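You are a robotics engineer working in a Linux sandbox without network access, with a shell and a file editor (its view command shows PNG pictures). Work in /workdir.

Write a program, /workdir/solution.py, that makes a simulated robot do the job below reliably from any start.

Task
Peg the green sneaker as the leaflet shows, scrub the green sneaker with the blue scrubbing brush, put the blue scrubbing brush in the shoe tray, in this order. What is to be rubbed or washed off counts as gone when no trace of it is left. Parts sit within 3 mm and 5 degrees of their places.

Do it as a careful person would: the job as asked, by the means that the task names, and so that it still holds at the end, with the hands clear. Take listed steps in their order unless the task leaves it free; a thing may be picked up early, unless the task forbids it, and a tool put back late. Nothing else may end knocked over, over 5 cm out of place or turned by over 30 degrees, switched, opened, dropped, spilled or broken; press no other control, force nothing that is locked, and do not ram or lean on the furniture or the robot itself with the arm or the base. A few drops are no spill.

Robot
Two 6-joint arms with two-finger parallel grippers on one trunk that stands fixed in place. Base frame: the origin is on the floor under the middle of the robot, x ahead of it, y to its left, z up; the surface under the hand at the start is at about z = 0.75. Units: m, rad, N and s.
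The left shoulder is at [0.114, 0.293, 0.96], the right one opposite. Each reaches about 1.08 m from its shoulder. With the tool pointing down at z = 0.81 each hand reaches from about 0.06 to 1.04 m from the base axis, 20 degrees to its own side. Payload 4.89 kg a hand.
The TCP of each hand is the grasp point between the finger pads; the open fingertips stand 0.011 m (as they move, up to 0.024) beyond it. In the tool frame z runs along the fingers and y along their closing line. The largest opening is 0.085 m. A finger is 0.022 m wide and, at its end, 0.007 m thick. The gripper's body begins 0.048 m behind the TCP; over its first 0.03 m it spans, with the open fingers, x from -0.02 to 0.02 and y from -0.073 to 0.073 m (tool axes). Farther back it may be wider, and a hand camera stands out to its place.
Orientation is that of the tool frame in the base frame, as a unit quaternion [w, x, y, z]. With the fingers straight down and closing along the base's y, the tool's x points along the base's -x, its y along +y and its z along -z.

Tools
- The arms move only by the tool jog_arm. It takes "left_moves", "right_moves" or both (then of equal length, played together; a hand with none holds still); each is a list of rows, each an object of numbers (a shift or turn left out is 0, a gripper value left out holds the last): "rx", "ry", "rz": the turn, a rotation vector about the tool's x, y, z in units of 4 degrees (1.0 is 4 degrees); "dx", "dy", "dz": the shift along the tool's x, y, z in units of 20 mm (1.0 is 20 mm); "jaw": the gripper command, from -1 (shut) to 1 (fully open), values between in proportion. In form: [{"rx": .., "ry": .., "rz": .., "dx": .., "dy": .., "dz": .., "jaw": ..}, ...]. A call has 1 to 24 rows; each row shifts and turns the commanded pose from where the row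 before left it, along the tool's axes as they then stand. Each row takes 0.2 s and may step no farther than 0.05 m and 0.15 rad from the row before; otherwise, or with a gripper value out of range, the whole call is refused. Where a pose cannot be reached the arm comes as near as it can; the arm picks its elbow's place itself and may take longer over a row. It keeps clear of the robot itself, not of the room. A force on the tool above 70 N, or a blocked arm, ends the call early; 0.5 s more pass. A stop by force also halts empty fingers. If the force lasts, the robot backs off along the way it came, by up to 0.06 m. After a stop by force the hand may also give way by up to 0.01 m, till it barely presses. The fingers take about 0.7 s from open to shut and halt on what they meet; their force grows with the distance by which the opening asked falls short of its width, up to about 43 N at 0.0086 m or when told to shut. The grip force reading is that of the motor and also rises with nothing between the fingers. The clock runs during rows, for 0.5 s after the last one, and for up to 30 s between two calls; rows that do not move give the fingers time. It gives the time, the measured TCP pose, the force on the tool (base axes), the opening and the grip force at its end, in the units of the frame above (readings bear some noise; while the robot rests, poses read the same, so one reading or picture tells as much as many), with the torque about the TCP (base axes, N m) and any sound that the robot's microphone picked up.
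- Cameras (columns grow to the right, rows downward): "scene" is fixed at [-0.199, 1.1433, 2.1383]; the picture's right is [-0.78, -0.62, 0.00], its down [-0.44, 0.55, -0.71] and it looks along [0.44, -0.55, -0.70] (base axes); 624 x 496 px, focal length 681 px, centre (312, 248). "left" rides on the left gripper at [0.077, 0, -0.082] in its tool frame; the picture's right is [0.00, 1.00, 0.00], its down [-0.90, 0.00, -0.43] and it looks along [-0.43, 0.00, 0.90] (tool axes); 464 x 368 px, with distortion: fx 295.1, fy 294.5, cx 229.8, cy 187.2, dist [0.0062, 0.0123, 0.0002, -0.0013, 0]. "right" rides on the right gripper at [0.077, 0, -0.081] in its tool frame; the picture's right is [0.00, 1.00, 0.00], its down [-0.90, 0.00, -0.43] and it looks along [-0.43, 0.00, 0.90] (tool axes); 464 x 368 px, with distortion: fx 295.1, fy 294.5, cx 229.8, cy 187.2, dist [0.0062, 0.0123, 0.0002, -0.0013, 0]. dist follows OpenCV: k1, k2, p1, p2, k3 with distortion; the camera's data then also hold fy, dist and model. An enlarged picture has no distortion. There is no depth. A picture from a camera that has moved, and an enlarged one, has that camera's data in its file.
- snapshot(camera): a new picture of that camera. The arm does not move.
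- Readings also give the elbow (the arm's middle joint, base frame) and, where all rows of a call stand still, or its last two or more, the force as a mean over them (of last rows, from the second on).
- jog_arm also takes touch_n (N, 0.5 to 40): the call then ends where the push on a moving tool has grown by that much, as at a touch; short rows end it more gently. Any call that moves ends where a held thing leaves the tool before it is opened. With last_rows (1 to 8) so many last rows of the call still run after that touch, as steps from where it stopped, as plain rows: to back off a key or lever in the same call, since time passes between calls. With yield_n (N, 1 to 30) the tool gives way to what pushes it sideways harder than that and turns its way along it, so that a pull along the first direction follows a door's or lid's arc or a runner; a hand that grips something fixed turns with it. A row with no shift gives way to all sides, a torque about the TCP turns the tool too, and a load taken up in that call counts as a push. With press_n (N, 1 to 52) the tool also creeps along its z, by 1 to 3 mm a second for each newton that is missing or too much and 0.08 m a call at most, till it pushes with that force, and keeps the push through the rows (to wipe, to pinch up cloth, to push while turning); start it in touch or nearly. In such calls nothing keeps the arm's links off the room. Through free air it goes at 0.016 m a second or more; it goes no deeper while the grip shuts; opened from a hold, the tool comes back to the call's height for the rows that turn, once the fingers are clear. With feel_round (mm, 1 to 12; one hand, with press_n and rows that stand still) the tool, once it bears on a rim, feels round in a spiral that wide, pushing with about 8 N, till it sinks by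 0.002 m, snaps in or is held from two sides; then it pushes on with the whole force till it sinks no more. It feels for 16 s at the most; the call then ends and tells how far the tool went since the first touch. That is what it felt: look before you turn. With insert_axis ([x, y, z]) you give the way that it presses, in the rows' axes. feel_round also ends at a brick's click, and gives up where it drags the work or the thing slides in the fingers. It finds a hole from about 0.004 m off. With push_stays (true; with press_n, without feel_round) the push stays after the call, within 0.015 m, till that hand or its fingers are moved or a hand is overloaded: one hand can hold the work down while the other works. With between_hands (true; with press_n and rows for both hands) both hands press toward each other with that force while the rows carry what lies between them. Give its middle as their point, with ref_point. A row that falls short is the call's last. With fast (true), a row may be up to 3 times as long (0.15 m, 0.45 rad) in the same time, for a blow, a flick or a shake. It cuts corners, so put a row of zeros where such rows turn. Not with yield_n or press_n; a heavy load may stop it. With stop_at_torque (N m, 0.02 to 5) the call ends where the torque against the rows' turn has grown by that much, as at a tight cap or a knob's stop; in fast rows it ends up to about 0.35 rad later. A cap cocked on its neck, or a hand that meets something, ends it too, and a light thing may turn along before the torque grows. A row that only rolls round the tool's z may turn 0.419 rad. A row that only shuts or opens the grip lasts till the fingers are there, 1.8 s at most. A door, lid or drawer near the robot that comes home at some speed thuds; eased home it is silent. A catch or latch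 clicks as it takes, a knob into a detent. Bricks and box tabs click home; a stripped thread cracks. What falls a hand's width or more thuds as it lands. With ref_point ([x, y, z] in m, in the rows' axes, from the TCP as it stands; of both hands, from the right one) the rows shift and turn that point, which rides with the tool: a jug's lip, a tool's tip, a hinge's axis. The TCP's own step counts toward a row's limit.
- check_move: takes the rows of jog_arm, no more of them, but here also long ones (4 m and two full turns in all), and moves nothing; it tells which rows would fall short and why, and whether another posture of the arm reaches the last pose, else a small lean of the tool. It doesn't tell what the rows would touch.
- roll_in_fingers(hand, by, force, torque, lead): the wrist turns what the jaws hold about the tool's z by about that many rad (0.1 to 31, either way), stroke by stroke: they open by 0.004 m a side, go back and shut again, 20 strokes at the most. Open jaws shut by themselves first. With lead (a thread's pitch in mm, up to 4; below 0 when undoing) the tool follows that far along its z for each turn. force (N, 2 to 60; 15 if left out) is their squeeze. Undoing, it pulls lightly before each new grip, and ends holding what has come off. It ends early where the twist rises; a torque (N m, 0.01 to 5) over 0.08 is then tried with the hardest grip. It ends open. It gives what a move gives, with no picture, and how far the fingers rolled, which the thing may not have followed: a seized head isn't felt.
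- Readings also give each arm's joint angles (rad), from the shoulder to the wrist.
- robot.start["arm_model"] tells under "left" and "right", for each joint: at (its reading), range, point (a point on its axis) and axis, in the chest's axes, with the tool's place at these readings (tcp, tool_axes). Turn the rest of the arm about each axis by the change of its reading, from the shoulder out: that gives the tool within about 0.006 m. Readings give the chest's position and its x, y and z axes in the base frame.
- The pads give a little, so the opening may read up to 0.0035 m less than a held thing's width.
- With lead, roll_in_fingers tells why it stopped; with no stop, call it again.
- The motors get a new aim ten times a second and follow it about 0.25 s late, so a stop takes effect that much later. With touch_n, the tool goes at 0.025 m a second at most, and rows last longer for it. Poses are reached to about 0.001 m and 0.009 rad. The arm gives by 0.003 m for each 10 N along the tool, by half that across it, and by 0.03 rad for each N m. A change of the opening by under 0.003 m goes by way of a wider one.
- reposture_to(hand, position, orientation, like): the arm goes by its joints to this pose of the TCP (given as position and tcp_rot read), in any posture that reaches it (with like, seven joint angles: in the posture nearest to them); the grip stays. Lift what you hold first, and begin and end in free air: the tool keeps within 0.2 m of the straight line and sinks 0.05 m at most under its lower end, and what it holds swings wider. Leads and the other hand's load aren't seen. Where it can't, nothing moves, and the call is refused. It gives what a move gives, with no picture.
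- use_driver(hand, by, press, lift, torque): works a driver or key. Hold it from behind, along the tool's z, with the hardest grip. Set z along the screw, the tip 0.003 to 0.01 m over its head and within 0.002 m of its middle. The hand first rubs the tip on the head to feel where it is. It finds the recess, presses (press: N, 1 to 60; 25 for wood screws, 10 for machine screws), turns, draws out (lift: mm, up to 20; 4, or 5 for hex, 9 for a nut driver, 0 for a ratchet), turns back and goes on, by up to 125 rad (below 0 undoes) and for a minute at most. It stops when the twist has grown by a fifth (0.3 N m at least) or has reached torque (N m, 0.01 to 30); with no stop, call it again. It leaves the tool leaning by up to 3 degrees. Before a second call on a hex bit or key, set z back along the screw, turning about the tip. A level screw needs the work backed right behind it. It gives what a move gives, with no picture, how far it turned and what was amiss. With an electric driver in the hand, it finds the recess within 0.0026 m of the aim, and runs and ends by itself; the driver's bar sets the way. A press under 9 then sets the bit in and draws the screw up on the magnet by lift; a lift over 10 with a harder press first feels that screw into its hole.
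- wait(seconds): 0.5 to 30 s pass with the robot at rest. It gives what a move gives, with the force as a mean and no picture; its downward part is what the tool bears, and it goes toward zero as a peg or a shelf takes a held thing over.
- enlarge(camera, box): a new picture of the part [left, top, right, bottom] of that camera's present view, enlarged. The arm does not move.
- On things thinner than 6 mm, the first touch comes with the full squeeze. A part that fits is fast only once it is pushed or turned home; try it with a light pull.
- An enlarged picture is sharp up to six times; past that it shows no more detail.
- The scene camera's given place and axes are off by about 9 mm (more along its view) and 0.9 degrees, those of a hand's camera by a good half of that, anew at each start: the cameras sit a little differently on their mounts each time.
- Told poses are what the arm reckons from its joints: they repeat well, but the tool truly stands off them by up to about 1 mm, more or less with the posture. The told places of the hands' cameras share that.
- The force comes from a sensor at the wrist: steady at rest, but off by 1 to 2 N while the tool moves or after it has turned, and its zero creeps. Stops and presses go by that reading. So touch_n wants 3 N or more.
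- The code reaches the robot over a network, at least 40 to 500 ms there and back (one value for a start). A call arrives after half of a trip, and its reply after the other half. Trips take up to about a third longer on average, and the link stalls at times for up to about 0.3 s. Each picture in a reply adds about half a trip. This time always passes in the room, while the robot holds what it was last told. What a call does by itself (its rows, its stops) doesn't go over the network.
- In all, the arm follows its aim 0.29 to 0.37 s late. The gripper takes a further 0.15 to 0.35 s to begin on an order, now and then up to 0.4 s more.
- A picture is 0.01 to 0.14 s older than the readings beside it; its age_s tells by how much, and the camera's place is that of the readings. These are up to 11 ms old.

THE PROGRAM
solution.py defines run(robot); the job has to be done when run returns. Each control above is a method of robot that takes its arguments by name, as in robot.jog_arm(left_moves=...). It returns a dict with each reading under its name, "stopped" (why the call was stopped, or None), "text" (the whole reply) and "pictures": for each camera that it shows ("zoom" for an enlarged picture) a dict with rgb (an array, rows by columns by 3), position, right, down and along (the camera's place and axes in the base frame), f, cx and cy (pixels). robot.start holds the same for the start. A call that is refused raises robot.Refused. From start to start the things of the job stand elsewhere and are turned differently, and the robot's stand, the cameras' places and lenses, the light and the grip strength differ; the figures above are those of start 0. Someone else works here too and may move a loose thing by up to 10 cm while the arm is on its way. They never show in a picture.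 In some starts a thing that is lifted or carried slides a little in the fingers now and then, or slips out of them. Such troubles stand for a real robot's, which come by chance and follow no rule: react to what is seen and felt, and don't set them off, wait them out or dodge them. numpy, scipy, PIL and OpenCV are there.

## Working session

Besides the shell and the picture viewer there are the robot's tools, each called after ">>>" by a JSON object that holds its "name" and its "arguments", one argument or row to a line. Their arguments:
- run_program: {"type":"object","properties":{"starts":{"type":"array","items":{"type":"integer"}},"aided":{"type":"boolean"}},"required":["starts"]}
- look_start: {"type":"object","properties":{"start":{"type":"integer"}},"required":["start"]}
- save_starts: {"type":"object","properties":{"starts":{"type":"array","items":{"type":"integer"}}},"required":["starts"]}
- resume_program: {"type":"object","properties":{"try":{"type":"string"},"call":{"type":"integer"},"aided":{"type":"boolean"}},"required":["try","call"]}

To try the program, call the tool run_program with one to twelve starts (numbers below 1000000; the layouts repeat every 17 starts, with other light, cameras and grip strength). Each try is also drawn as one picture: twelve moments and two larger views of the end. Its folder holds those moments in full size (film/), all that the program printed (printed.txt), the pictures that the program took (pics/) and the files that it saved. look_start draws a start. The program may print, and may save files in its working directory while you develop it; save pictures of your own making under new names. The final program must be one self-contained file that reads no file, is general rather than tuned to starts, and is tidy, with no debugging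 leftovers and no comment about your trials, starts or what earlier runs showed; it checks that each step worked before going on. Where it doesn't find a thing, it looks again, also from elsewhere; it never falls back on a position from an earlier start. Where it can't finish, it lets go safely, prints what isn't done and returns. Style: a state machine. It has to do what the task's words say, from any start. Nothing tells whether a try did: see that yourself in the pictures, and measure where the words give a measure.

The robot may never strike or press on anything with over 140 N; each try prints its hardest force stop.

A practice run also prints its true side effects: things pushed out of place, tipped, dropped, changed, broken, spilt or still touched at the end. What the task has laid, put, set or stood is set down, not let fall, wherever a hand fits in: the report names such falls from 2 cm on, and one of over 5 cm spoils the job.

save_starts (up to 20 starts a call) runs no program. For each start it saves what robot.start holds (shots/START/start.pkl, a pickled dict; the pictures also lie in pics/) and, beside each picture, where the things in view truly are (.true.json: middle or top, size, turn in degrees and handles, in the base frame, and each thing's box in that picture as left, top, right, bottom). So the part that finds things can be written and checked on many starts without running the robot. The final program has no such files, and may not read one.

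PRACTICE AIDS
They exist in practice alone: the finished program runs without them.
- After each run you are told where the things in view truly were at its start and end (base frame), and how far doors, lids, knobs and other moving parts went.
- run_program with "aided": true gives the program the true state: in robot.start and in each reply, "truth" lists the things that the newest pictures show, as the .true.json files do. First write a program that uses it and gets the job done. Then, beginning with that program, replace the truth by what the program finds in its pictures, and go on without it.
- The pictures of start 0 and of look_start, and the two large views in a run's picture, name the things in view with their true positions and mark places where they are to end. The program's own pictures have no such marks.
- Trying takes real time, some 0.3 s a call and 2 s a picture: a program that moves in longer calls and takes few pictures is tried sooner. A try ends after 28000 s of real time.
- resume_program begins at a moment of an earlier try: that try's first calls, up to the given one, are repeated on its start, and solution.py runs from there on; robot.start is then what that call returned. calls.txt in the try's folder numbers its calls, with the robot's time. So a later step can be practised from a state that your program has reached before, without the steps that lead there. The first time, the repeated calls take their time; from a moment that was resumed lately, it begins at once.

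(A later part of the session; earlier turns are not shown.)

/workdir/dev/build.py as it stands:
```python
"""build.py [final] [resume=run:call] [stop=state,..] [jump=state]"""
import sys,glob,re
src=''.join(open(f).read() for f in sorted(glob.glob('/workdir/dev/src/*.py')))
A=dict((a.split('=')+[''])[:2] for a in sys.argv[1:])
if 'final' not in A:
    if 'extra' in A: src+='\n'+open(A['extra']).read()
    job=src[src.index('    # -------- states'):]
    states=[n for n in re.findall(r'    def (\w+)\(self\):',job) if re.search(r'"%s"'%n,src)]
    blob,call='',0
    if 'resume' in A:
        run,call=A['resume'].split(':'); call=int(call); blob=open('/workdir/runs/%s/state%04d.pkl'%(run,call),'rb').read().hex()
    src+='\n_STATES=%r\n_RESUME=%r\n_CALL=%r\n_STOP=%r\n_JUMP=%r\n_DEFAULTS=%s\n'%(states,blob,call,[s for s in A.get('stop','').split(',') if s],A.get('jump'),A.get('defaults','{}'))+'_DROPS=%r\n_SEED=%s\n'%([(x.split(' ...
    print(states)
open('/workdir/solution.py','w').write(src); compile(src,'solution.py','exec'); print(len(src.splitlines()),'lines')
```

```bash
cd /workdir/dev; cat src/e_job.py
```

```text
# ---------------------------------------------------------------- the job

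# Where on the table to look first.
TRAY_AREA, CRADLE_AREA = shift(650, 420, 800), shift(610, 70, 760)
RACK_AREA, BRUSH_AREA = shift(820, 170, 770), shift(570, -420, 760)
SHOULDER = shift(114, 293, 960)
LEFT_HOME, RIGHT_HOME = shift(520, 330, 1080) @ down(), shift(430, -560, 1080) @ down()

# Viewpoints: place, distance, heading, lean, roll.
LEFT_TOUR = [(TRAY_AREA, 460, 0, -5), (TRAY_AREA, 300, 70, 10), (TRAY_AREA, 290, 0, 22),
             (TRAY_AREA, 300, -70, 10), (RACK_AREA, 300, -80, 0, 12), (RACK_AREA, 300, 0, 15),
             (shift(700, 200, 760), 500, 0, -5)]
RIGHT_TOUR = [(BRUSH_AREA, 480, 0, 0), (BRUSH_AREA, 330, 60, 10), (BRUSH_AREA, 310, 0, 22),
              (BRUSH_AREA, 350, -60, 10), (BRUSH_AREA, 400, 0, -10)]
# Further looks for a thing that isn't seen: shift in x and y, distance as a multiple, heading, lean.
SWEEP = [(0, 0, 1, 0, -5), (-60, 0, 1.2, -30, 0), (0, -130, 1, 0, 0), (0, 130, 1, 0, 0),
         (100, 0, 1, 0, 8), (-130, 0, 1, 0, -10)]

# The leaflet's places in the cradle's frame.
BAR_PLACES = [shift(x, 0, 4) @ turn(z=90) for x in (51, -100)]
SNEAKER_PLACE = shift(0, -2.8, 22)
PEG_PLACES = {name: shift(x, y, SOCKET_TOP) for name, (x, y) in SOCKETS.items()}
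BAR_REST = shift(-45, 10, 4) @ turn(z=90)      # where a bar can lie between the pins
BRUSH_REST = shift(330, -60)                   # where both hands reach the brush, beyond the cradle's end
# The way round the sneaker to each socket: a point to pass, the side from which to come, and the
# turn that keeps the wrist and the camera on that side.
PEG_ROUTES = {"heel": ((-185, 130), (-9, 0), 0), "toe": ((180, 65), (9, 0), 180), "lace": ((45, 125), (5, 8), 220)}

# The tool's pose in the frame of the thing that it holds.
BAR_GRIP = shift(z=25) @ down()
SNEAKER_GRIP = shift(71, -44, 65) @ turn(x=2) @ down(-4)
SNEAKER_HELD = shift(71, -48.4, 71) @ turn(x=5, y=-1.4) @ down(-4)   # once it has settled between the pads
HANDLE_GRIP = shift(10, 0, 25) @ down(180)
HEAD_GRIP = shift(BRUSH_HEAD, 0, 27) @ down(180, 17) @ shift(z=-15)
HANDOVER = shift(530, -330, 1040) @ turn(x=110) @ down()

# A lane is a row of stations of the brush on the sneaker: x, y, height, lean toward the toe and
# toward the laces, and how far the head's middle lies heelward of the station. The brush rubs to and
# fro as it goes, and so many times more at the end. Strokes toward the toe would swing the sneaker's
# forefoot on its bar, so there the brush is only pulled, toward the heel.
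Lane = namedtuple("Lane", "stations rubs", defaults=[0])
LANES = {
    "heel": [Lane([(-30, -42, 94, -12, 0, 0), (-55, -42, 89, -7, 0, 0), (-100, -42, 83, -10, 0, 0),
                   (-115, -44, 79, -17, 0, -3), (-128, -44, 74, -29, 0, -8)], 4)],
    "forefoot": 3 * [
        Lane([(119, -40, 93, 28, 3, -14), (119, -40, 93, 28, 3, 8), (105, -40, 99, 19, 3, 8),
              (85, -42, 104, 8, 2, 8), (60, -42, 108, 0, 1, 8), (35, -42, 106, -7, 1, 8), (5, -42, 101, -13, 0, 8)]),
        Lane([(119, -37, 92, 28, 6, -14), (119, -37, 92, 28, 7, 8), (95, -31, 98, 12, 14, 8),
              (60, -28, 101, 2, 14, 8), (25, -22, 100, -5, 12, 8), (0, -12, 95, -5, 10, 8)])],
    "side": [Lane([(-5, -10, 94, -5, 10, 0), (-30, -8, 91, -5, 6, 0), (-70, -12, 88, -7, 2, 0)], 1)],
    "groove": [Lane([(-45, -22, 89, -7, -8, 0), (-95, -22, 82, -11, -8, 0), (-118, -22, 76, -20, -8, 0)], 7)],
    "collar": [Lane([(-75, 29, 87, -6, 0, 0), (-85, 30, 86, -8, 0, 0), (-105, 30, 80, -19, 0, 0),
                     (-120, 30, 74, -30, 0, 0), (-126, 29, 69, -38, 0, -2)], 4)]}
SCRUB_FORCE, STROKE = 3.0, 9.0

STEPS = ["pegging the sneaker", "scrubbing the sneaker", "putting the brush in the tray"]
# Where to go on after a setback that leaves the hands empty; other states are simply tried again.
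EMPTY_HANDED = {
    "take_bar": "check_bars", "set_bar": "check_bars", "retrieve_bar": "check_bars",
    "check_sneaker": "retrieve_sneaker", "take_sneaker": "check_sneaker", "lay_sneaker": "retrieve_sneaker",
    "take_peg": "check_pegs", "set_peg": "check_pegs", "retrieve_peg": "check_pegs", "stand_peg": "retrieve_peg",
    **dict.fromkeys(["take_brush", "hand_over", "scrub", "inspect", "stow", "check_tray"], "retrieve_brush")}
MOST_VISITS, MOST_SETBACKS = 12, 5   # of one state


def peg_grip(height, lean):
    """The grip whose fingertips lie on a peg's axis, at a height over its shoulder."""
    return shift(z=height) @ down(0, lean) @ shift(z=-24)


def facing(tool):
    """Of a grip and its half turn, the one that keeps the wrist near the middle of its range."""
    return tool if -135 < heading_of(tool) < 45 else tool @ turn(z=180)


class Job:
    """The state machine. Each state does one step, checks it and names the next state."""

    def __init__(self, robot):
        self.whereabouts = []                # the last entry is where to look for a thing that is lost
        self.left = Hand(robot, "left", LEFT_HOME, self.whereabouts)
        self.right = Hand(robot, "right", RIGHT_HOME, self.whereabouts)
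        self.troubles = (Setback, robot.Refused)
        # The last known poses of the things.
        self.cradle, self.sneaker, self.tray = CRADLE_AREA, TRAY_AREA, TRAY_AREA
        self.bar, self.peg, self.brush = RACK_AREA, RACK_AREA, BRUSH_AREA
        self.rack = RACK_AREA                # where the last peg was taken from
        self.grip = None                     # the tool's pose in the frame of what it holds
        self.filled, self.place = [], None   # the places done and the one in work
        self.taken = 0                       # how many of the places should be done by now
        self.allowance = np.zeros(2)         # for the sneaker's shift as it is set down
        self.lanes = sum(LANES.values(), [])
        self.undone = list(STEPS)
        self.visits, self.setbacks = Counter(), Counter()

    # -------- finding and seating

    def find(self, hand, shape, near, distance, span=150, wanted=lambda pose: True, count=5):
        """Look, from one viewpoint after another, for things of a shape. Returns them and the view."""
        for x, y, farther, heading, lean in SWEEP:
            target = shift(x, y) @ near
            view = hand.look_at(target, distance * farther, heading, lean)
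            found = [pose for pose in detect(view, shape, target, span, count) if wanted(pose)]
            if found:
                return found, view
        raise Setback("what was looked for wasn't seen")

    def find_fallen(self, hand, shapes, distance):
        """Look from two sides for a thing that may lie askew. Returns its shape, its pose and the views."""
        near = self.whereabouts[-1]
        for x, y, farther, heading, lean in SWEEP:
            target = shift(x, y) @ at_height(near, TABLE + 20)
            view = hand.look_at(target, distance * farther, heading, lean)
            roughs = [rough for rough in detect_askew(view, shapes, target, 150) if self.is_loose(rough[1])]
            if roughs:
                views = [view, hand.look_at(roughs[0][1], distance, heading - 75, 15)]
                fits = [(shape, *fit(views, shape, pose, ASKEW, 12)) for shape, pose in roughs[:8]]
                fits = [(share - apart(pose, near) / 400, shape, pose) for shape, pose, share in fits
                        if share >= shape.need and self.is_loose(pose) and abs(pose[2, 0]) < 0.75
                        and pose[2, 3] > TABLE - (24 if shape is BRUSH_DOWN else 6)]
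                if fits:
                    return *max(fits, key=lambda entry: entry[0])[1:], views
        raise Setback("what has fallen wasn't seen")

    def find_cradle(self):
        (self.cradle, *_), view = self.find(self.left, CRADLE, self.cradle, 350)
        return view

    def find_tray(self):
        (self.tray, *_), view = self.find(self.left, TRAY, at_height(self.tray, 760), 400)
        return view

    def is_loose(self, pose):
        return all(apart(pose, self.cradle @ place) > 12 for place in self.filled)

    def roomiest(self, state, grips, opening):
        """Of some grips in the order of their merit, one with room in the cradle; at each try another."""
        pins = np.concatenate([apply(place, box((-55, 55), (0,), (12,))) for place in BAR_PLACES])
        lines = [line for line, _ in CRADLE.lines[:4]] + [FENCE[[3, 7]], *pins[:, None]]
        lines += [ring(x, y, SOCKET_TOP, 11) for x, y in SOCKETS.values()]
        if close_to(self.sneaker, self.cradle, 20, 20):
            lines += [apply(SNEAKER_PLACE, line) for line in [SNEAKER_OUTLINE, *(line for line, _ in SNEAKER_LINES)]]
        points = apply(self.cradle, np.concatenate([resample(line, 5) for line in lines]))
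        ranked = sorted(grips, key=lambda grip: -min(room(grip, opening, points), 5))
        return ranked[self.setbacks[state] % 3]

    def hover_over(self, hand, shape, pose, grip_for, height, opening):
        """Bring the open hand over a thing and see it there once more. Returns its pose."""
        hand.open(opening)
        hand.travel(shift(z=height) @ grip_for(pose))
        seen, share = fit([hand.look()], shape, pose)
        if share < shape.need or not close_to(seen, pose, 8, 10):
            raise Setback("the thing is no longer where it was seen")
        return seen

    def in_hand(self, shape, slack, slides=(0,), sinks=(0,), in_view=0.3):
        """See how the thing lies in the left hand's fingers, in which it may have slid or swung."""
        view, best, most = self.left.look(), None, 0.0
        for pitch in (0, -8, 8, -16, 16, -24, 24):
            for slide, sink in itertools.product(slides, sinks):
                start = view.tool @ turn(y=pitch) @ inv(self.grip) @ shift(slide, 0, -sink)
                pose, share = fit([view], shape, start, slack, 5.0, in_view, spot(self.grip))
                if share > most + 0.03:
                    best, most = pose, share
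            if most > 0.75:
                break
        if most < 0.45:
            raise Setback("what the hand holds isn't seen in it")
        self.grip = inv(best) @ view.tool
        return best

    def seat(self, goal, depth):
        """Lower a part, which goes on by a depth, and push it home."""
        hand = self.left
        above = shift(z=depth + 9) @ goal
        downward = {"insert_axis": (-goal[2, :3]).tolist()}
        hand.move(above, step=10)
        hand.touch(shift(z=-8) @ goal, 5)
        if depth / 2 < hand.pose[2, 3] - goal[2, 3] < depth + 6:
            hand.press([{}] * 4, 12, feel_round=4, **downward)
        if hand.pose[2, 3] - goal[2, 3] > depth / 2:
            hand.move(above, step=10)
            raise Setback("the part doesn't go home")
        hand.press([{}] * 6, 12, **downward)

    # -------- states: the bars

    def survey(self):
        self.right.park()
        self.left.calibrate(LEFT_TOUR)
        self.find_cradle()
        self.left.correct_height(self.cradle[2, 3] - TABLE)
        return "check_bars"

    def check_bars(self):
        view = self.find_cradle()
        self.filled, self.place = [], None
        for place in BAR_PLACES[::-1]:
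            pose, share = fit([view], BAR, self.cradle @ place)
            if share >= BAR.need and close_to(pose, self.cradle @ place, 2.5, 2):
                self.filled.append(place)
            else:
                self.place = place
        if self.place is None:
            self.filled, self.taken = [], 0
            return "check_sneaker"
        return "retrieve_bar" if len(self.filled) < self.taken else "take_bar"

    def take_bar(self):
        """Grip a bar by its middle; one that lies too near the pegs for that is first drawn out."""
        hand = self.left
        bars, view = self.find(hand, BAR, self.bar, 320, wanted=self.is_loose)
        bar = min(bars, key=lambda pose: pose[0, 3])
        pegs = [(inv(bar) @ peg)[:2, 3] for peg in detect(view, PEG, bar, 130, 6)]
        beside = sorted((peg for peg in pegs if abs(peg[0]) < 100 and abs(peg[1]) < 72), key=norm)
        offset = np.eye(4)
        if beside:
            along, away = beside[0][0], -np.sign(beside[0][1])
            offset = shift(along - np.copysign(32.5, along), 2.5 * away, 11)
        bar = self.hover_over(hand, BAR, bar, lambda pose: facing(pose @ offset @ BAR_GRIP), 75, 40)
        bar = level(bar, BAR.base)
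        hand.take(facing(bar @ offset @ BAR_GRIP), 40, 26, 33, short=2.5)
        self.grip, self.taken, self.bar = inv(bar) @ hand.aim, len(self.filled) + 1, RACK_AREA
        if beside:
            hand.move(bar @ shift(0, 40 * away, 4) @ self.grip, step=8)
            hand.touch(shift(z=-5) @ hand.aim)
            hand.release(44)
            self.taken = len(self.filled)
            return "take_bar"
        self.grip = BAR_GRIP
        hand.move(shift(z=20) @ hand.aim, step=10)
        return "set_bar"

    def set_bar(self):
        hand, place = self.left, self.cradle @ self.place
        hand.travel(place @ shift(4, 0, 43) @ self.grip, 822, step=30)
        self.in_hand(BAR, (10, 1, 4, 1, 6, 1), (0, -8, 8), (0, 6))
        self.seat(place @ self.grip, 12)
        hand.release(44)
        return "check_bars"

    def retrieve_bar(self):
        """Lay a fallen bar on the cradle's floor, and tip it over if it lies on its edge."""
        hand, rest = self.left, self.cradle @ BAR_REST
        shape, bar, _ = self.find_fallen(hand, (BAR, BAR_ON_EDGE), 330)
        bar = facing(unrolled(bar, 9 if shape is BAR else 15) @ down()) @ inv(down())
        grip = self.roomiest("retrieve_bar", [bar @ shift(x) @ BAR_GRIP for x in (0, -22, 22, -44, 44)], 46)
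        hand.open(46)
        hand.travel(shift(z=60) @ grip)
        hand.take(grip, 35, 15, 37, short=8)
        self.grip, on_edge = inv(bar) @ hand.aim, hand.gap < 24
        hand.set_down(rest @ self.grip, 860)
        if on_edge:
            hand.open(44)
            hand.move(at_height(hand.aim, TABLE + 50), step=10)
            hand.touch(hand.aim @ shift(y=-34), 10)
            hand.move(shift(z=30) @ hand.aim, step=15)
        self.bar, self.taken = rest, len(self.filled)
        return "take_bar"

    # -------- states: the sneaker

    def check_sneaker(self):
        """See whether the sneaker lies on the bars as the leaflet shows."""
        on_bars, expected = apart(self.sneaker, self.cradle) < 60, inv(self.cradle) @ self.sneaker
        shape = SNEAKER._replace(base=TABLE + 22) if on_bars else SNEAKER
        self.whereabouts.append(self.sneaker)
        (self.sneaker, *_), view = self.find(self.left, shape, at_height(self.sneaker, 830), 320, 180)
        if on_bars:
            self.cradle = next(iter(detect(view, CRADLE, self.cradle, 120)), self.cradle)
        seen = inv(self.cradle) @ self.sneaker
        leeway = min(1.2 + 0.2 * self.visits["lay_sneaker"], 2.2) if self.lanes else 2.6
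        if close_to(seen, SNEAKER_PLACE, leeway, 1.2 * leeway):
            return "check_pegs"
        if on_bars and apart(seen, expected) < 6:
            self.allowance = (self.allowance - (seen - expected)[:2, 3]) / 2
< truncated lines 277-286 >
...  hand = self.left
        seen = self.hover_over(hand, SNEAKER, self.sneaker, lambda pose: pose @ SNEAKER_GRIP, 110, OPEN)
        if apart(seen, self.sneaker) > 4:
            self.sneaker = seen
        hand.take(self.sneaker @ SNEAKER_GRIP, 60, 62, 80, short=8)
        self.grip = SNEAKER_HELD
        return "lay_sneaker"

    def lay_sneaker(self):
        """Swing the sneaker in line with the cradle, bring it in clear of the fence, and set it down."""
        hand, place = self.left, self.cradle @ SNEAKER_PLACE @ shift(*self.allowance)
        way = [shift(z=12) @ self.sneaker]
        if not close_to(self.sneaker, place, 10, 5):
            swing = heading_of(place @ self.grip) - heading_of(hand.aim)
            way += [level(self.sneaker, TABLE + 85) @ turn(z=np.copysign(angle, swing))
                    for angle in range(0, int(abs(swing)) + 1, 100)]
            if not close_to(self.sneaker, place, 80, 30):
                way.append(place @ shift(-150, 14, 66))
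            way += [place @ shift(0, 12, 60), place @ shift(0, 4, 20)]
        for self.sneaker in way:
            hand.move(self.sneaker @ self.grip, step=22 if self.sneaker[2, 3] > TABLE + 60 else 9)
            self.in_hand(SNEAKER, (2.5, 1.5, 4, 2, 12, 3), in_view=0.07)
        self.sneaker = place
        hand.move(place @ shift(z=10) @ self.grip, step=8)
        if hand.touch(shift(z=-8) @ place @ self.grip, 7) > 16:
            raise Setback("the sneaker met something over the bars")
        hand.release(OPEN, 60)
        return "check_sneaker"

    # -------- states: the pegs

    def check_pegs(self):
        view = self.left.look_at(self.cradle @ shift(z=60), 330, -10, 15)
        self.filled, self.place = [], None
        for name, place in reversed(PEG_PLACES.items()):
            pose, share = fit([view], PEG, self.cradle @ place, (5, 5, 5, 2, 2, 0.01), in_view=0.2)
            if share >= 0.35 and norm((pose - self.cradle @ place)[:3, 3]) < 4:
                self.filled.append(place)
            else:
                self.place = name
        if self.place is not None:
            return "retrieve_peg" if len(self.filled) < self.taken else "take_peg"
        self.mark_done(STEPS[0])
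        return "take_brush" if STEPS[2] in self.undone else "done"

    def take_peg(self):
        hand = self.left
        pegs, _ = self.find(hand, PEG, RACK_AREA @ shift(50), 330, 180, wanted=self.is_loose, count=6)
        peg = max(pegs, key=lambda pose: apart(pose, SHOULDER))
        heading = turn(z=np.degrees(np.arctan2(*(peg - SHOULDER)[1::-1, 3])))
        for lean in (8, 14, 20, 26):
            self.grip = peg_grip(46 if self.place == "lace" else 34, lean)
            if hand.reaches(*(shift(15, 0, z) @ spot(peg) @ heading @ self.grip for z in (55, 0))):
                break

        def grip_for(pose):
            return shift(*pose[:2, 3], PEG.base) @ heading @ self.grip

        hand.take(grip_for(self.hover_over(hand, PEG, peg, grip_for, 68, 36)), 42, 18, 25)
        self.rack, self.taken = hand.aim @ inv(self.grip), len(self.filled) + 1
        hand.move(shift(z=26) @ hand.aim, step=8)
        hand.move(shift(-50, 0, 22) @ hand.aim, step=25)
        return "set_peg"

    def set_peg(self):
        """Carry the peg low, round the sneaker, to its socket."""
        hand, (by, aside, side) = self.left, PEG_ROUTES[self.place]
        place = self.cradle @ PEG_PLACES[self.place] @ turn(z=side)
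        beside = self.cradle @ shift(*aside, 48) @ inv(self.cradle) @ place
        if apart(hand.aim, place) > 40:
            passing = spot(self.cradle @ shift(*by, SOCKET_TOP + 48)) @ turn(z=yaw_of(self.rack))
            hand.move(passing @ self.grip, step=30)
        hand.move(beside @ self.grip, step=30)
        self.peg_in_hand()
        hand.move(beside @ self.grip, step=10)
        self.seat(place @ self.grip, 18.5)
        if apart(self.peg_in_hand(), place) > 5:
            hand.move(shift(z=40) @ hand.aim, step=8)
            self.find_cradle()
            raise Setback("the peg is beside its socket")
        hand.release(30, 75)
        return "check_pegs"

    def retrieve_peg(self):
        """Lay a fallen peg in the tray, with its pin away from the robot."""
        hand = self.left
        self.find_tray()
        rest = shift(*self.tray[:2, 3], TABLE + 4)
        _, peg, views = self.find_fallen(hand, (LYING_PEG,), 300)
        peg = unrolled(peg, 11)
        peg = max(peg, peg @ turn(z=180), key=lambda pose: pin_contrast(views, pose))
        if close_to(peg, rest, 50, 12):
            self.peg = level(peg, TABLE + 4)
            return "stand_peg"
        grips = [facing(peg @ shift(x, 0, 26.5) @ down()) for x in (0, -14, 14, -26, 26)]
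        grips += [grip @ turn(z=180) for grip in grips if abs(heading_of(grip @ turn(z=180))) < 145]
        grip = self.roomiest("retrieve_peg", grips, 36)
        hand.open(36)
        hand.travel(shift(z=70) @ grip)
        hand.take(grip, 35, 18, 25, short=6)
        hand.set_down(rest @ inv(peg) @ hand.aim, 935)
        return "retrieve_peg"

    def stand_peg(self):
        """Grip the lying peg aslant; half a turn of the wrist stands it up, to go back into the rack."""
        hand, self.grip = self.left, peg_grip(32, 45)

        def grip_for(pose):
            return level(pose, TABLE + 4) @ PEG_LYING_DOWN @ turn(z=180) @ self.grip

        hand.take(grip_for(self.hover_over(hand, LYING_PEG, self.peg, grip_for, 60, 40)), 25, 18, 25)
        hand.move(shift(z=90) @ hand.aim, step=15)
        hand.move(hand.aim @ turn(z=90), hand.aim @ turn(z=180), step=30)
        hand.travel(shift(-45, 0, 48) @ self.rack @ self.grip, 890, step=25)
        self.peg_in_hand()
        self.seat(self.rack @ self.grip, 18.5)
        hand.open(34)
        hand.move(hand.aim @ shift(z=-50), step=15)
        self.taken = len(self.filled)
        return "take_peg"

    def peg_in_hand(self):
        return self.in_hand(PEG, (1.5, 0.7, 12, 0.7, 1.5, 0.01), sinks=(0, 8, 16))

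    # -------- states: the brush

    def take_brush(self):
        """The right hand takes the brush, which lies with its bristles up, by the handle."""
        hand = self.right
        self.whereabouts.append(self.brush)
        self.find_tray()
        if not hand.calibrated:
            hand.calibrate(RIGHT_TOUR)
        (brush, *_), _ = self.find(hand, BRUSH_UP, self.brush, 360, 200)
        brush = self.hover_over(hand, BRUSH_UP, brush, lambda pose: level(pose, TABLE) @ HANDLE_GRIP, 110, 45)
        self.brush = level(brush, TABLE)
        hand.take(self.brush @ HANDLE_GRIP, 35, 14, 27)
        return "hand_over"

    def hand_over(self):
        """The right hand turns the brush over and the left takes it by the head."""
        left, right = self.left, self.right
        if right.aim[2, 3] < 1000:
            right.move(shift(z=40) @ right.aim, step=15)
            right.travel(spot(HANDOVER) @ down(), 1000, step=30)
        right.move(HANDOVER, step=35)
        brush = right.aim @ inv(HANDLE_GRIP) @ FLIP
        left.open(70)
        left.move(shift(600, 0, 1100) @ down(), brush @ HEAD_GRIP @ shift(z=-100))
        view = left.look()
        starts = [brush @ shift(10, 0, 24) @ turn(y=pitch) @ shift(slide - 10, 0, -24)
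                  for slide in (0, -12, 12) for pitch in (0, -12, 12)]
        brush, share = max((fit([view], BRUSH_DOWN, start, (10, 3, 2, 3, 6, 2)) for start in starts),
                           key=lambda entry: entry[1])
        if share < 0.5:
            raise Setback("the brush isn't seen in the right hand")
        left.move(brush @ HEAD_GRIP @ shift(z=-30), step=20)
        if left.touch(brush @ HEAD_GRIP, 4) > 5:
            raise Setback("the fingers met something before the brush")
        left.grip(42, 52)
        self.grip, left.put_back_at = HEAD_GRIP, self.place_in_tray() @ HEAD_GRIP
        right.open(50)
        right.move(right.aim @ shift(z=-70), step=25)
        left.move(shift(600, -50, 1030) @ down(), step=30)
        right.park()
        return "scrub"

    def retrieve_brush(self):
        """Take up a fallen brush; if the hand that needs it can't reach it, lay it where both can."""
        self.right.park()
        self.left.park()
        finder = self.left if self.whereabouts[-1][1, 3] > self.cradle[1, 3] - 200 else self.right
        shape, brush, views = self.find_fallen(finder, (BRUSH_UP, BRUSH_DOWN), 380)
        if shape is BRUSH_DOWN:
            brush = brush @ shift(z=18)
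        up = bristles_up(views, brush)
        hand, grip = (self.right, brush @ HANDLE_GRIP) if up else (self.left, brush @ shift(z=-18) @ HEAD_GRIP)
        if hand is not finder:
            finder.park()
        if not hand.reaches(*hand.way_to(grip)):
            grip = facing(brush @ HANDLE_GRIP)
            finder.open(45)
            finder.travel(shift(z=80) @ grip)
            finder.take(grip, 35, 14, 27, short=8)
            finder.set_down(self.cradle @ BRUSH_REST @ shift(z=0 if up else 16) @ inv(brush) @ finder.aim)
            return "retrieve_brush"
        hand.open(45 if up else 70)
        hand.travel(shift(z=80) @ grip)
        hand.take(grip, 35, *((14, 27) if up else (42, 52)), short=8)
        if up:
            return "hand_over"
        self.grip, hand.put_back_at = HEAD_GRIP, self.place_in_tray() @ HEAD_GRIP
        return "scrub" if STEPS[1] in self.undone else "stow"

    def scrub(self):
        hand = self.left
        while self.lanes:
            stations, rubs = self.lanes[0]
            hand.travel(self.on_sneaker(stations[0], lift=25), 935, step=35, within=15)
            self.brush_in_hand()
            hand.move(self.on_sneaker(stations[0], lift=9), step=15)
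            if hand.touch(self.on_sneaker(stations[0], lift=-14), 3, 3) < 1:
                raise Setback("the bristles met nothing")
            if rubs:
                stops = [stations[0]] * 4 + list(resample(stations, 3)) + [stations[-1]] * 4 * rubs
                poses = list(map(self.on_sneaker, stops, itertools.cycle((0, STROKE, 0, -STROKE))))
            else:
                poses = [self.on_sneaker(stop) for stop in [stations[0], *resample(stations, 13)]]
            stopped = hand.press(rows_along(poses, 45, 8), SCRUB_FORCE)
            hand.move(hand.aim @ shift(z=-25), step=20)
            if stopped:
                raise Setback(stopped)
            self.lanes.pop(0)
        return "inspect"

    def inspect(self):
        """Look at both ends of the sneaker, past the brush's handle, for what is left of the suds."""
        hand, heading = self.left, yaw_of(self.sneaker) + 90
        views = []
        for (x, y, aside), roll in itertools.product(((-85, -3, -80), (70, -25, 80)), (-18, 15)):
            target = self.sneaker @ shift(x, y, 85)
            hand.travel(hand.viewpoint(target, 240, heading, 0, roll) @ shift(y=aside))
            views.append(hand.look_closely(target))
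        sneaker, share = fit(views, SNEAKER, self.sneaker, in_view=0.2)
        if share < SNEAKER.need:
            raise Setback("the sneaker is no longer where it was")
        self.sneaker = sneaker
        self.lanes = [lane for name, suds in suds_left(views, sneaker).items() if suds > 1 for lane in LANES[name]]
        if not self.lanes:
            self.mark_done(STEPS[1])
        elif self.visits["inspect"] > 3:
            self.lanes = []
        return "scrub" if self.lanes else "stow"

    def stow(self):
        """Lay the brush in the middle of the tray."""
        hand, place = self.left, self.place_in_tray()
        hand.travel(shift(z=50) @ place @ self.grip, step=30)
        self.brush_in_hand()
        hand.set_down(place @ self.grip, 0)
        return "check_tray"

    def check_tray(self):
        view, place = self.find_tray(), self.place_in_tray()
        brush = next(iter(detect(view, BRUSH_DOWN, place, 100)), None)
        if brush is None or not close_to(brush, place, 35, 20):
            raise Setback("the brush isn't seen in the tray")
        self.mark_done(STEPS[2])
        return "check_sneaker"

    def on_sneaker(self, station, stroke=0.0, lift=0.0):
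        """The tool's pose that puts the bristles on a station. The brush is let settle by a few degrees."""
        x, y, z, toeward, laceward, off = station
        head = level(self.sneaker, TABLE + 22) @ shift(x, y, z) @ turn(y=toeward) @ turn(x=-laceward) @ turn(z=-90)
        settled = turn(y=-np.clip(untwist(inv(HEAD_GRIP) @ self.grip)[4], -8, 8))
        return head @ shift(-BRUSH_HEAD, -stroke - off, lift) @ self.grip @ settled

    def brush_in_hand(self):
        return self.in_hand(BRUSH_DOWN, (8, 1, 3, 2, 6, 3), (0, -8, 8, -16, 16), (0, 6))

    def place_in_tray(self):
        return shift(*self.tray[:2, 3], TABLE + 4) @ turn(z=wrap(yaw_of(self.tray), 180, 180))

    # -------- running

    def mark_done(self, step):
        self.undone = [other for other in self.undone if other != step]

    def put_back(self):
        """Set down whatever the hands hold where it is safe."""
        for hand in (self.right, self.left):
            if hand.holding:
                with contextlib.suppress(*self.troubles):
                    hand.set_down(hand.put_back_at)
                self.taken = len(self.filled)

    def recover(self, state):
        """After a setback: try again with what is held, then put it back; lift empty hands clear."""
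        for hand in (self.right, self.left):
            with contextlib.suppress(*self.troubles):
                hand.jog([{}])
        if state.startswith(("take", "retrieve", "stand")) or self.setbacks[state] % 2 == 0:
            self.put_back()
        if self.left.holding or self.right.holding:
            return "scrub" if state == "hand_over" and self.left.holding else state
        for hand in (self.right, self.left):
            if hand.pose[2, 3] < CLEAR:
                with contextlib.suppress(*self.troubles):
                    hand.move(shift(z=40) @ hand.aim, step=15)
        return EMPTY_HANDED.get(state, state)

    def run(self):
        state = "survey"
        while state != "done" and self.visits[state] < MOST_VISITS and self.setbacks[state] < MOST_SETBACKS:
            self.visits[state] += 1
            try:
                state = getattr(self, state)()
            except self.troubles as trouble:
                print(f"Setback in {state}: {trouble}")
                self.setbacks[state] += 1
                state = self.recover(state)
        self.put_back()
        for hand in (self.left, self.right):
            with contextlib.suppress(*self.troubles):
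                if hand.holding:
                    hand.lower(at_height(hand.aim, TABLE))
                hand.travel(hand.first_pose, within=np.inf)
        if state != "done" and not self.undone:
            self.undone = STEPS[:1]
        print("Not done: " + "; ".join(self.undone) if self.undone else "The job is done.")


def run(robot):
    Job(robot).run()
```

```bash
cd /workdir/dev; sed -n 272,290p src/e_job.py; cat src/a_head.py src/d_hand.py
```

```text
        leeway = min(1.2 + 0.2 * self.visits["lay_sneaker"], 2.2) if self.lanes else 2.6
        if close_to(seen, SNEAKER_PLACE, leeway, 1.2 * leeway):
            return "check_pegs"
        if on_bars and apart(seen, expected) < 6:
            self.allowance = (self.allowance - (seen - expected)[:2, 3]) / 2
        return "take_sneaker"

    def retrieve_sneaker(self):
        self.filled = []
        _, self.sneaker, _ = self.find_fallen(self.left, (SNEAKER,), 400)
        return "take_sneaker"

    def take_sneaker(self):
        """Grip the forefoot, the only part that fits between the fingers."""
        hand = self.left
        seen = self.hover_over(hand, SNEAKER, self.sneaker, lambda pose: pose @ SNEAKER_GRIP, 110, OPEN)
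        if apart(seen, self.sneaker) > 4:
            self.sneaker = seen
        hand.take(self.sneaker @ SNEAKER_GRIP, 60, 62, 80, short=8)
"""Peg the green sneaker in its cradle, scrub it, and lay the brush in the shoe tray.

Lengths are in millimetres and angles in degrees; a pose is a 4 x 4 matrix in the base frame.
Things are found by fitting their outlines to the pictures of the two hand cameras.
"""
import contextlib
import itertools
from collections import Counter, namedtuple

import cv2
import numpy as np
from numpy.linalg import inv, norm
from scipy.optimize import least_squares
from scipy.spatial.transform import Rotation

TABLE = 750.0


# ---------------------------------------------------------------- poses

def frame(rotation, position):
    pose = np.eye(4)
    pose[:3, :3], pose[:3, 3] = rotation, position
    return pose


def shift(x=0.0, y=0.0, z=0.0):
    return frame(np.eye(3), (x, y, z))


def twist(step):
    """The pose of a shift step[:3] and a rotation vector step[3:]."""
    return frame(Rotation.from_rotvec(step[3:], degrees=True).as_matrix(), step[:3])


def untwist(pose):
    return np.r_[pose[:3, 3], Rotation.from_matrix(pose[:3, :3]).as_rotvec(degrees=True)]


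def turn(x=0.0, y=0.0, z=0.0):
    return twist(np.array([0, 0, 0, x, y, z], float))


def down(heading=0.0, lean=0.0, roll=0.0):
    """Fingers down and closing across the heading; a lean brings the wrist back."""
    return turn(z=heading) @ turn(x=roll) @ turn(y=180 - lean)


def spot(pose):
    return shift(*pose[:3, 3])


def level(pose, z):
    return shift(*pose[:2, 3], z) @ turn(z=yaw_of(pose))


def unrolled(pose, height):
    """The pose of a rod, whose axis lies at a height over its origin, with its roll taken out."""
    pitch = -np.degrees(np.arcsin(pose[2, 0]))
    return spot(pose @ shift(z=height)) @ turn(z=yaw_of(pose)) @ turn(y=pitch) @ shift(z=-height)


def yaw_of(pose):
    return np.degrees(np.arctan2(pose[1, 0], pose[0, 0]))


def tilt_of(pose):
    return np.degrees(np.arccos(np.clip(pose[2, 2], -1, 1)))


def wrap(angle, middle=0.0, period=360.0):
    return (angle - middle + period / 2) % period + middle - period / 2


def apply(pose, points):
    return np.asarray(points, float) @ pose[:3, :3].T + pose[:3, 3]


def apart(a, b):
    """The level distance between two poses."""
    return norm(a[:2, 3] - b[:2, 3])


def close_to(a, b, distance, angle, period=360.0):
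    return apart(a, b) < distance and abs(wrap(yaw_of(a) - yaw_of(b), 0, period)) < angle


def resample(path, step):
    """The rows of a path, with more between them wherever they lie over a step apart."""
    path = np.asarray(path, float)
    pieces = [np.linspace(a, b, int(norm(b - a) / step) + 1, endpoint=False) for a, b in zip(path, path[1:])]
    return np.concatenate([*pieces, path[-1:]])


def box(x, y, z):
    return np.array(list(itertools.product(x, y, z)), float)


def ring(x, y, z, radius, count=16):
    angle = np.linspace(0, 2 * np.pi, count + 1)
    return np.c_[x + radius * np.cos(angle), y + radius * np.sin(angle), np.full(count + 1, z)]


# ---------------------------------------------------------------- moving

CLEAR = 950.0   # an empty hand passes over the things on the table at this height
OPEN = 85.0


class Setback(Exception):
    """A step didn't work out."""


def heading_of(tool):
    return wrap(np.degrees(np.arctan2(-tool[0, 1], tool[1, 1])), 20)


def at_height(tool, z):
    return shift(z=z - tool[2, 3]) @ tool


def rows_along(poses, step, swing):
    """Rows of jog_arm that go straight from pose to pose."""
    rows = []
    for a, b in zip(poses, poses[1:]):
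        way = untwist(inv(a) @ b)
        count = int(max(norm(way[:3]) / step, norm(way[3:]) / swing)) + 1
        for index in range(count):
            along = Rotation.from_rotvec(-way[3:] * index / count, degrees=True).apply(way[:3])
            values = np.r_[along / 20, way[3:] / 4] / count
            rows.append(dict(zip(("dx", "dy", "dz", "rx", "ry", "rz"), values.tolist())))
    return rows


def room(tool, opening, points):
    """How far the gripper and its camera stay from some points as they come in along the fingers."""
    local, half = apply(inv(tool), points), opening / 2
    local[:, 1] = abs(local[:, 1])
    parts = [((-11, half - 6), (11, half + 9, 22)), ((-16, 0), (16, half + 34, -19)),
             ((-38, 0), (38, 73, -48)), ((0, 0), (105, 35, -58))]
    return min(np.c_[low - local[:, :2], local - high].max(1).min() for low, high in parts)


class Hand:
    """One arm with its gripper and camera."""

    def __init__(self, robot, side, home, whereabouts):
        self.robot, self.side, self.home, self.whereabouts = robot, side, home, whereabouts
        self.read(robot.start)
        self.aim = self.first_pose = self.pose
        self.mount = inv(self.pose) @ camera_pose(robot.start["pictures"][side])
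        self.correction = np.eye(4)
        self.calibrated = False
        self.holding, self.put_back_at = False, None

    def read(self, reply):
        w, x, y, z = reply[self.side + "_tcp_rot"]
        self.pose = frame(Rotation.from_quat([x, y, z, w]).as_matrix(),
                          1000 * np.asarray(reply[self.side + "_position"]))
        self.gap = 1000 * reply[self.side + "_finger_gap"]

    def note_empty(self):
        self.holding = False
        self.whereabouts.append(self.pose)

    def jog(self, rows, **options):
        """Play rows as far as the arm reaches; returns why they were stopped, if they were."""
        for first in range(0, len(rows), 24):
            reply = self.robot.jog_arm(**{self.side + "_moves": rows[first:first + 24]}, **options)
            self.read(reply)
            if self.holding and self.gap < 6:
                self.aim = self.pose
                self.note_empty()
                raise Setback(f"the {self.side} hand lost what it held")
            if reply["stopped"] or "out of reach" in reply["text"]:
                return reply["stopped"]
        return None

    def reaches(self, *goals):
        rows = rows_along([self.aim, *goals], 2000, 90)
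        return "fall short" not in self.robot.check_move(**{self.side + "_moves": rows})["text"]

    def move(self, *goals, step=45.0, within=0.0):
        """Go through free air along straight lines; a corner just out of reach is cut."""
        for _ in range(len(goals) + 1):
            stopped = self.jog(rows_along([self.aim, *goals], step, 2 + step / 7.5))
            off = untwist(inv(goals[-1]) @ self.pose)
            if not stopped and norm(off[:3]) < 4 and norm(off[3:]) < 2.5:
                self.aim = goals[-1] @ twist(0.3 * off)
                return
            self.aim = self.pose
            if stopped:
                raise Setback(stopped)
            misses = [norm((goal - self.pose)[:3, 3]) for goal in goals]
            if min(misses) > 60:
                break
            goals = goals[np.argmin(misses) + 1:] or goals[-1:]
        if norm(off[:3]) > within:
            raise Setback(f"the {self.side} hand can't get where it has to")

    def way_to(self, goal, height=CLEAR):
        """The way up to a safe height, across, and down to a goal, turning within the wrist's range."""
        start, end = (at_height(pose, max(pose[2, 3], height)) for pose in (self.aim, goal))
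        way = [start] if self.aim[2, 3] < height - 3 else []
        swing = heading_of(end) - heading_of(start)
        if abs(swing) > 150:
            way.append(shift(*(end - start)[:3, 3] / 2) @ spot(start) @ turn(z=swing / 2) @ inv(spot(start)) @ start)
        return way + ([end, goal] if goal[2, 3] < height - 3 else [goal])

    def travel(self, goal, height=CLEAR, **options):
        self.move(*self.way_to(goal, height), **options)

    def park(self):
        self.travel(self.home, within=np.inf)

    def touch(self, goal, force=4.0, step=5.0):
        """Go slowly till something is met; returns how far short of the goal that was."""
        self.jog(rows_along([self.aim, goal], step, 2), touch_n=force)
        self.aim = self.pose
        return norm(self.pose[:3, 3] - goal[:3, 3])

    def press(self, rows, force, **options):
        stopped = self.jog(rows, press_n=force, **options)
        self.aim = self.pose
        return stopped

    def open(self, width):
        if self.holding:
            self.note_empty()
        self.jog([{"jaw": 2 * width / OPEN - 1}])

    def take(self, grip, height, least, most, short=4.0):
        """Come down on a thing from a height and grip it."""
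        self.move(shift(z=height) @ grip, step=18)
        if self.touch(grip, 5) > short:
            raise Setback(f"the {self.side} hand met something on its way down")
        self.grip(least, most)

    def release(self, width, height=50.0):
        self.open(width)
        self.move(shift(z=height) @ self.aim, step=15, within=height)

    def lower(self, goal):
        """Lower what the hand holds till it stands, and let go."""
        self.touch(goal, 3.5, 4)
        self.release(min(self.gap + 14, OPEN))

    def set_down(self, goal, height=CLEAR):
        self.travel(shift(z=30) @ goal, height, step=25, within=20)
        self.lower(shift(z=-10) @ goal)

    def grip(self, least, most):
        """Shut the fingers on something of a known width."""
        self.jog([{"jaw": -1.0}])
        if not least < self.gap < most:
            self.open(min(OPEN, most + 8))
            raise Setback(f"the {self.side} hand gripped {self.gap:.0f} mm of nothing known")
        self.holding, self.put_back_at = True, self.pose

    def viewpoint(self, target, distance, heading=0.0, lean=0.0, roll=0.0):
        """The pose from which a place lies in the part of the picture that the fingers leave free."""
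        tool = down(heading, lean, roll)
        sight = tool @ self.mount @ turn(x=12) @ shift(z=distance)
        return shift(*(target[:3, 3] - sight[:3, 3])) @ tool

    def look(self):
        picture = self.robot.snapshot(camera=self.side)["pictures"][self.side]
        return View(picture, self.correction, self.mount, self.gap)

    def look_closely(self, target):
        """An enlarged picture of what lies round a place."""
        view, half = self.look(), np.array([100, 80])
        middle = np.clip(view.project(target[:3, 3]), half, view.rgb.shape[1::-1] - half)
        reply = self.robot.enlarge(camera=self.side, box=np.r_[middle - half, middle + half].astype(int).tolist())
        return View(reply["pictures"]["zoom"], self.correction, self.mount, self.gap)

    def look_at(self, target, *viewpoint):
        self.travel(self.viewpoint(target, *viewpoint), within=np.inf)
        return self.look()

    def calibrate(self, tour):
        """Learn how the camera sits on its mount from a tour of viewpoints."""
        self.correction, matches = calibrate([self.look_at(*stop) for stop in tour])
        if matches < 100:
            raise Setback(f"the {self.side} camera's pictures have too little in common")
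        self.calibrated = True

    def correct_height(self, error):
        """The tour leaves the camera's place along the fingers in doubt; a known height settles it."""
        self.correction = inv(self.mount) @ shift(z=error) @ self.mount @ self.correction
```

```bash
cd /workdir/dev; cat hook.py; cat sm; python build.py; python chk.py
```

```text
# ======== development hook ========
import pickle, time, sys, traceback
_ZOOM=False
_LOG=open('log.txt','w',buffering=1); _S=dict(n=0,t=0,pic=0,truth=[]); _NAMES=('rest bar','holding peg','green sneaker','blue scrubbing brush','scrubbing cradle','shoe tray')
np.set_printoptions(precision=1,suppress=True,linewidth=200)
def _log(*a): print('%4d %6.1f'%(_S['n'],_S['t']),*a,file=_LOG)
def _pp(P): return '(%.1f %.1f %.1f | yaw %.1f tilt %.1f)'%(*P[:3,3],yaw_of(P),tilt_of(P))
def _sn(shape):
    for k,v in globals().items():
        if isinstance(v,Shape) and v.lines is shape.lines and v.bodies is shape.bodies: return k
    return '?'
class _Robot:
    def __init__(s,r): s._r=r; s.start=r.start; s.Refused=r.Refused
    def __getattr__(s,name):
        f=getattr(s._r,name)
        def call(**kw):
            key=next((k for k in kw if k.endswith('_moves')),None)
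            if name=='jog_arm' and _S.get('drop') is not None and len(kw)==1 and getattr(_S['job'],key[:-6]).holding and 'dx' in kw[key][0]:
                if _S['drop']<len(kw[key]):
                    H=getattr(_S['job'],key[:-6]); k=_S['drop']; _S['drop']=None; rows=[dict(x) for x in kw[key][:k+4]]; rows[k]['jaw']=min(1,2*(H.gap+16)/85-1)
                    _log('FORCED DROP'); call(**{key:rows}); return call(**{key:[{'jaw':-1.0}]})
                _S['drop']-=len(kw[key])
            r=f(**kw); _S['n']+=1; _S['t']=r.get('t',_S['t'])
            if name in('jog_arm','wait'):
                h='left' if 'left_moves' in kw else 'right'; rows=kw.get(h+'_moves',[]); o={k:(np.round(v,2).tolist() if isinstance(v,list) else v) for k,v in kw.items() if 'moves' not in k}
                known={'stopped','text','t','pictures','truth','chest position','chest axes'}
                extra={k:v for k,v in r.items() if k not in known and not k.startswith(('left','right'))}
                _log('   jog',h[0],len(rows),o or '',rows[0].get('jaw','') if rows else '',np.array(r[h+'_position'])*1000,'F',r[h+'_contact_force'],'M',r[h+'_moment'],'gap',r[h+'_finger_gap'],r[h+'_grip_force'],(r['stopped'] or '')[11:].replace('hand): the force on the tool changed by as much as was asked','touch')[:70].split('; the comm')[0],{k:str(v)[:60] for k,v in extra.items() if 'row' not in str(v)} or '')
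                if 'out of reach' in r['text']: i=r['text'].index('out of reach'); _log('   REACH',r['text'][max(0,i-80):i+260].replace('\n',' | '),r[h+'_joint angles'],r[h+'_elbow'])
            elif name=='check_move': _log('   check',r['text'][:60])
            else:
                t=r.get('truth',[]); t=t.get('things',t) if isinstance(t,dict) else t; _S['truth']=[x for x in t if x['name'] in _NAMES and 'centre' in x]
                p=dict(list(r['pictures'].values())[0]); p['rgb']=cv2.imencode('.png',p['rgb'])[1]; _S['last']=p
                if name=='enlarge': pickle.dump(dict(pic=p,truth=_S['truth'],corr=_S['corr'],mount=_S['mount'],gap=_S['gap']),open('z%04d.pkl'%_S['n'],'wb'))
                _log('  ',name,'; '.join('%s %s %s/%s'%(x['name'].split()[-1],[round(1000*c) for c in x['centre']],x.get('yaw'),x.get('tilt')) for x in _S['truth']))
            return r
        return call
_look=Hand.look
def _look2(s,*a,**k):
    v=_look(s,*a,**k); _S.update(corr=s.correction,mount=s.mount,gap=s.gap)
    pickle.dump(dict(pic=_S['last'],truth=_S['truth'],corr=s.correction,mount=s.mount,gap=s.gap,side=s.side),open('v%04d.pkl'%_S['n'],'wb'))
    return v
Hand.look=_look2
_fit=fit; _S['quiet']=0
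def fit(views,shape,start,*a,**k):
    p,q=_fit(views,shape,start,*a,**k)
    _S.setdefault('fits',[]).append((_S['n'],_sn(shape),start,p,q))
    if not _S['quiet'] or q>=0.5 and _S['quiet']==1: _log('     fit',_sn(shape),_pp(p),'q %.2f'%q,'d',untwist(inv(start)@p))
    return p,q
_da=detect_askew
def detect_askew(*a,**k):
    _S['quiet']=2; t=time.process_time(); r=_da(*a,**k); _S['quiet']=0; _log('     askew',len(r),'%.1fs'%(time.process_time()-t)); return r
_detect=detect
def detect(*a,**k):
    _S['quiet']=1; r=_detect(*a,**k); _S['quiet']=0; _log('     detect',_sn(a[1]),len(r)); return r
_ih=Job.in_hand
def _ih2(s,shape,*a,**k):
    _S['quiet']=2; n=len(_S.setdefault('fits',[])); g0=s.grip
    try: res=_ih(s,shape,*a,**k)
    finally: _S['quiet']=0; q=max([f[4] for f in _S['fits'][n:]]+[0])
    _log('     in_hand',_sn(shape),_pp(s.left.pose@inv(s.grip)),'q %.2f of %d'%(q,len(_S['fits'])-n),'slid',untwist(g0@inv(s.grip)))
    return res
Job.in_hand=_ih2
_sl=suds_left
def suds_left(views,sn):
    r=_sl(views,sn); _log('     SUDS',{k:round(float(v),3) for k,v in r.items()},_pp(sn),'in cradle',untwist(inv(_S['job'].cradle)@sn)); return r
_bu=bristles_up
def bristles_up(*a):
    r=_bu(*a); _log('     bristles_up',r); return r
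def _wrap(name):
    f=getattr(Job,name)
    def g(s):
        d={k:v for k,v in s.__dict__.items() if k not in('left','right','robot','troubles') and not callable(v)}
        for h in('left','right'): d[h]={k:v for k,v in getattr(s,h).__dict__.items() if k!='robot'}
        d['lanes']=[tuple(l) for l in d['lanes']]
        pickle.dump((name,d),open('state%04d.pkl'%_S['n'],'wb')); _log('STATE',name)
        pickle.dump(_S.get('fits',[]),open('fits.pkl','wb'))
        _S['job']=s; _S['drop']=None; _S['state']=name
        for st,vis,lo,hi in _DROPS:
            if st==name and s.visits[name]==vis: _S['drop']=int(_S['rng'].integers(lo,hi))
        try: return f(s)
        except Setback as e: _log('SETBACK',e); raise
    setattr(Job,name,g)
for _n in _STATES: _wrap(_n)
def _final(job):
    H=job.left; sn=job.sneaker; _log('FINAL LOOK')
    for x,roll in((-80,12),(0,0),(85,-12)):
        T=sn@shift(x,-15,88); H.travel(H.viewpoint(T,215,yaw_of(sn)+90,-14,roll),within=np.inf); H.look_closely(T)
    H.park()
def run(robot):
    r=_Robot(robot); _S['rng']=np.random.default_rng(int(robot.start['pictures']['left']['rgb'].sum())+_SEED if robot.start.get('pictures') else _SEED)
    if _RESUME:
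        name,d=pickle.loads(bytes.fromhex(_RESUME)); _S['n']=_CALL
        job=Job.__new__(Job)
        for h in('left','right'):
            H=Hand.__new__(Hand); H.__dict__.update(d.pop(h)); H.robot=r; H.__dict__.setdefault('first_pose',H.home); H.home=dict(left=LEFT_HOME,right=RIGHT_HOME)[h]; d[h]=H
        r0=type('R',(),{})(); job.__dict__.update(d); 
        job.visits[name]-=1; job.troubles=(Setback,r.Refused)
        for k,v in _DEFAULTS.items(): job.__dict__.setdefault(k,v)
        job.survey=lambda: _JUMP or name
    else: job=Job(r)
    for k in _STOP: setattr(job,k,lambda:'done')
    try:
        job.run()
        if _ZOOM and not job.undone: _final(job)
    except Exception: _log(traceback.format_exc()); raise
    finally: pickle.dump(_S.get('fits',[]),open('fits.pkl','wb')); _log('END')
#!/bin/bash
# sm PREFIX : summary of a batch
for d in /workdir/runs/$1*; do r=$(basename $d); echo -n "$r: "; ./st $r | tr ' ' '\n' | grep -v "^[0-9]*:\(check_\|set_\|survey\)" | tr '\n' ' '; echo; grep SUDS $d/log.txt | sed 's/.*SUDS/   /; s/(.*in cradle//' | cut -c1-160; python sn.py $r | awk '{print "    ",$2,$3,"...",$(NF-1),$NF}'; grep in_hand $d/log.txt | python -c "
import sys,re,numpy as np
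o=[]
for l in sys.stdin:
    v=np.array(re.search(r'slid \[(.*)\]',l).group(1).split(),float)
    if abs(v[3:]).max()>4 or abs(v[:3]).max()>6: o.append('%s:%s%s'%(l.split()[0],l.split()[3],v.round().astype(int).tolist()))
if o: print('     slid',' '.join(o).replace(', ',','))"; done
['survey', 'check_bars', 'take_bar', 'set_bar', 'retrieve_bar', 'check_sneaker', 'retrieve_sneaker', 'take_sneaker', 'lay_sneaker', 'check_pegs', 'take_peg', 'set_peg', 'retrieve_peg', 'stand_peg', 'take_brush', 'hand_over', 'retrieve_brush', 'scrub', 'inspect', 'stow', 'check_tray']
1398 lines
unused local step in resample
unused local tint in dot_probes
unused local z in rim_lines
unused local x in rim_lines
unused local y in rim_lines
unused local height in brush_shape
unused local seen in find_edges
unused local pose in errors
unused local peg in pin_contrast
unused local pin in pin_contrast
unused local beside in pin_contrast
unused local x in genexpr
unused local blueness in suds_left
unused local line in blueness
unused local pose in lambda
unused local wanted in find
unused local step in mark_done
unused local known in call
unused local r0 in run
unused globals ['dot_probes', 'run', 'sys']
unused attrs ['blueness', 'call', 'dot_probes', 'errors', 'g', 'grip_for', 'layer', 'misses', 'moved']
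long []
```

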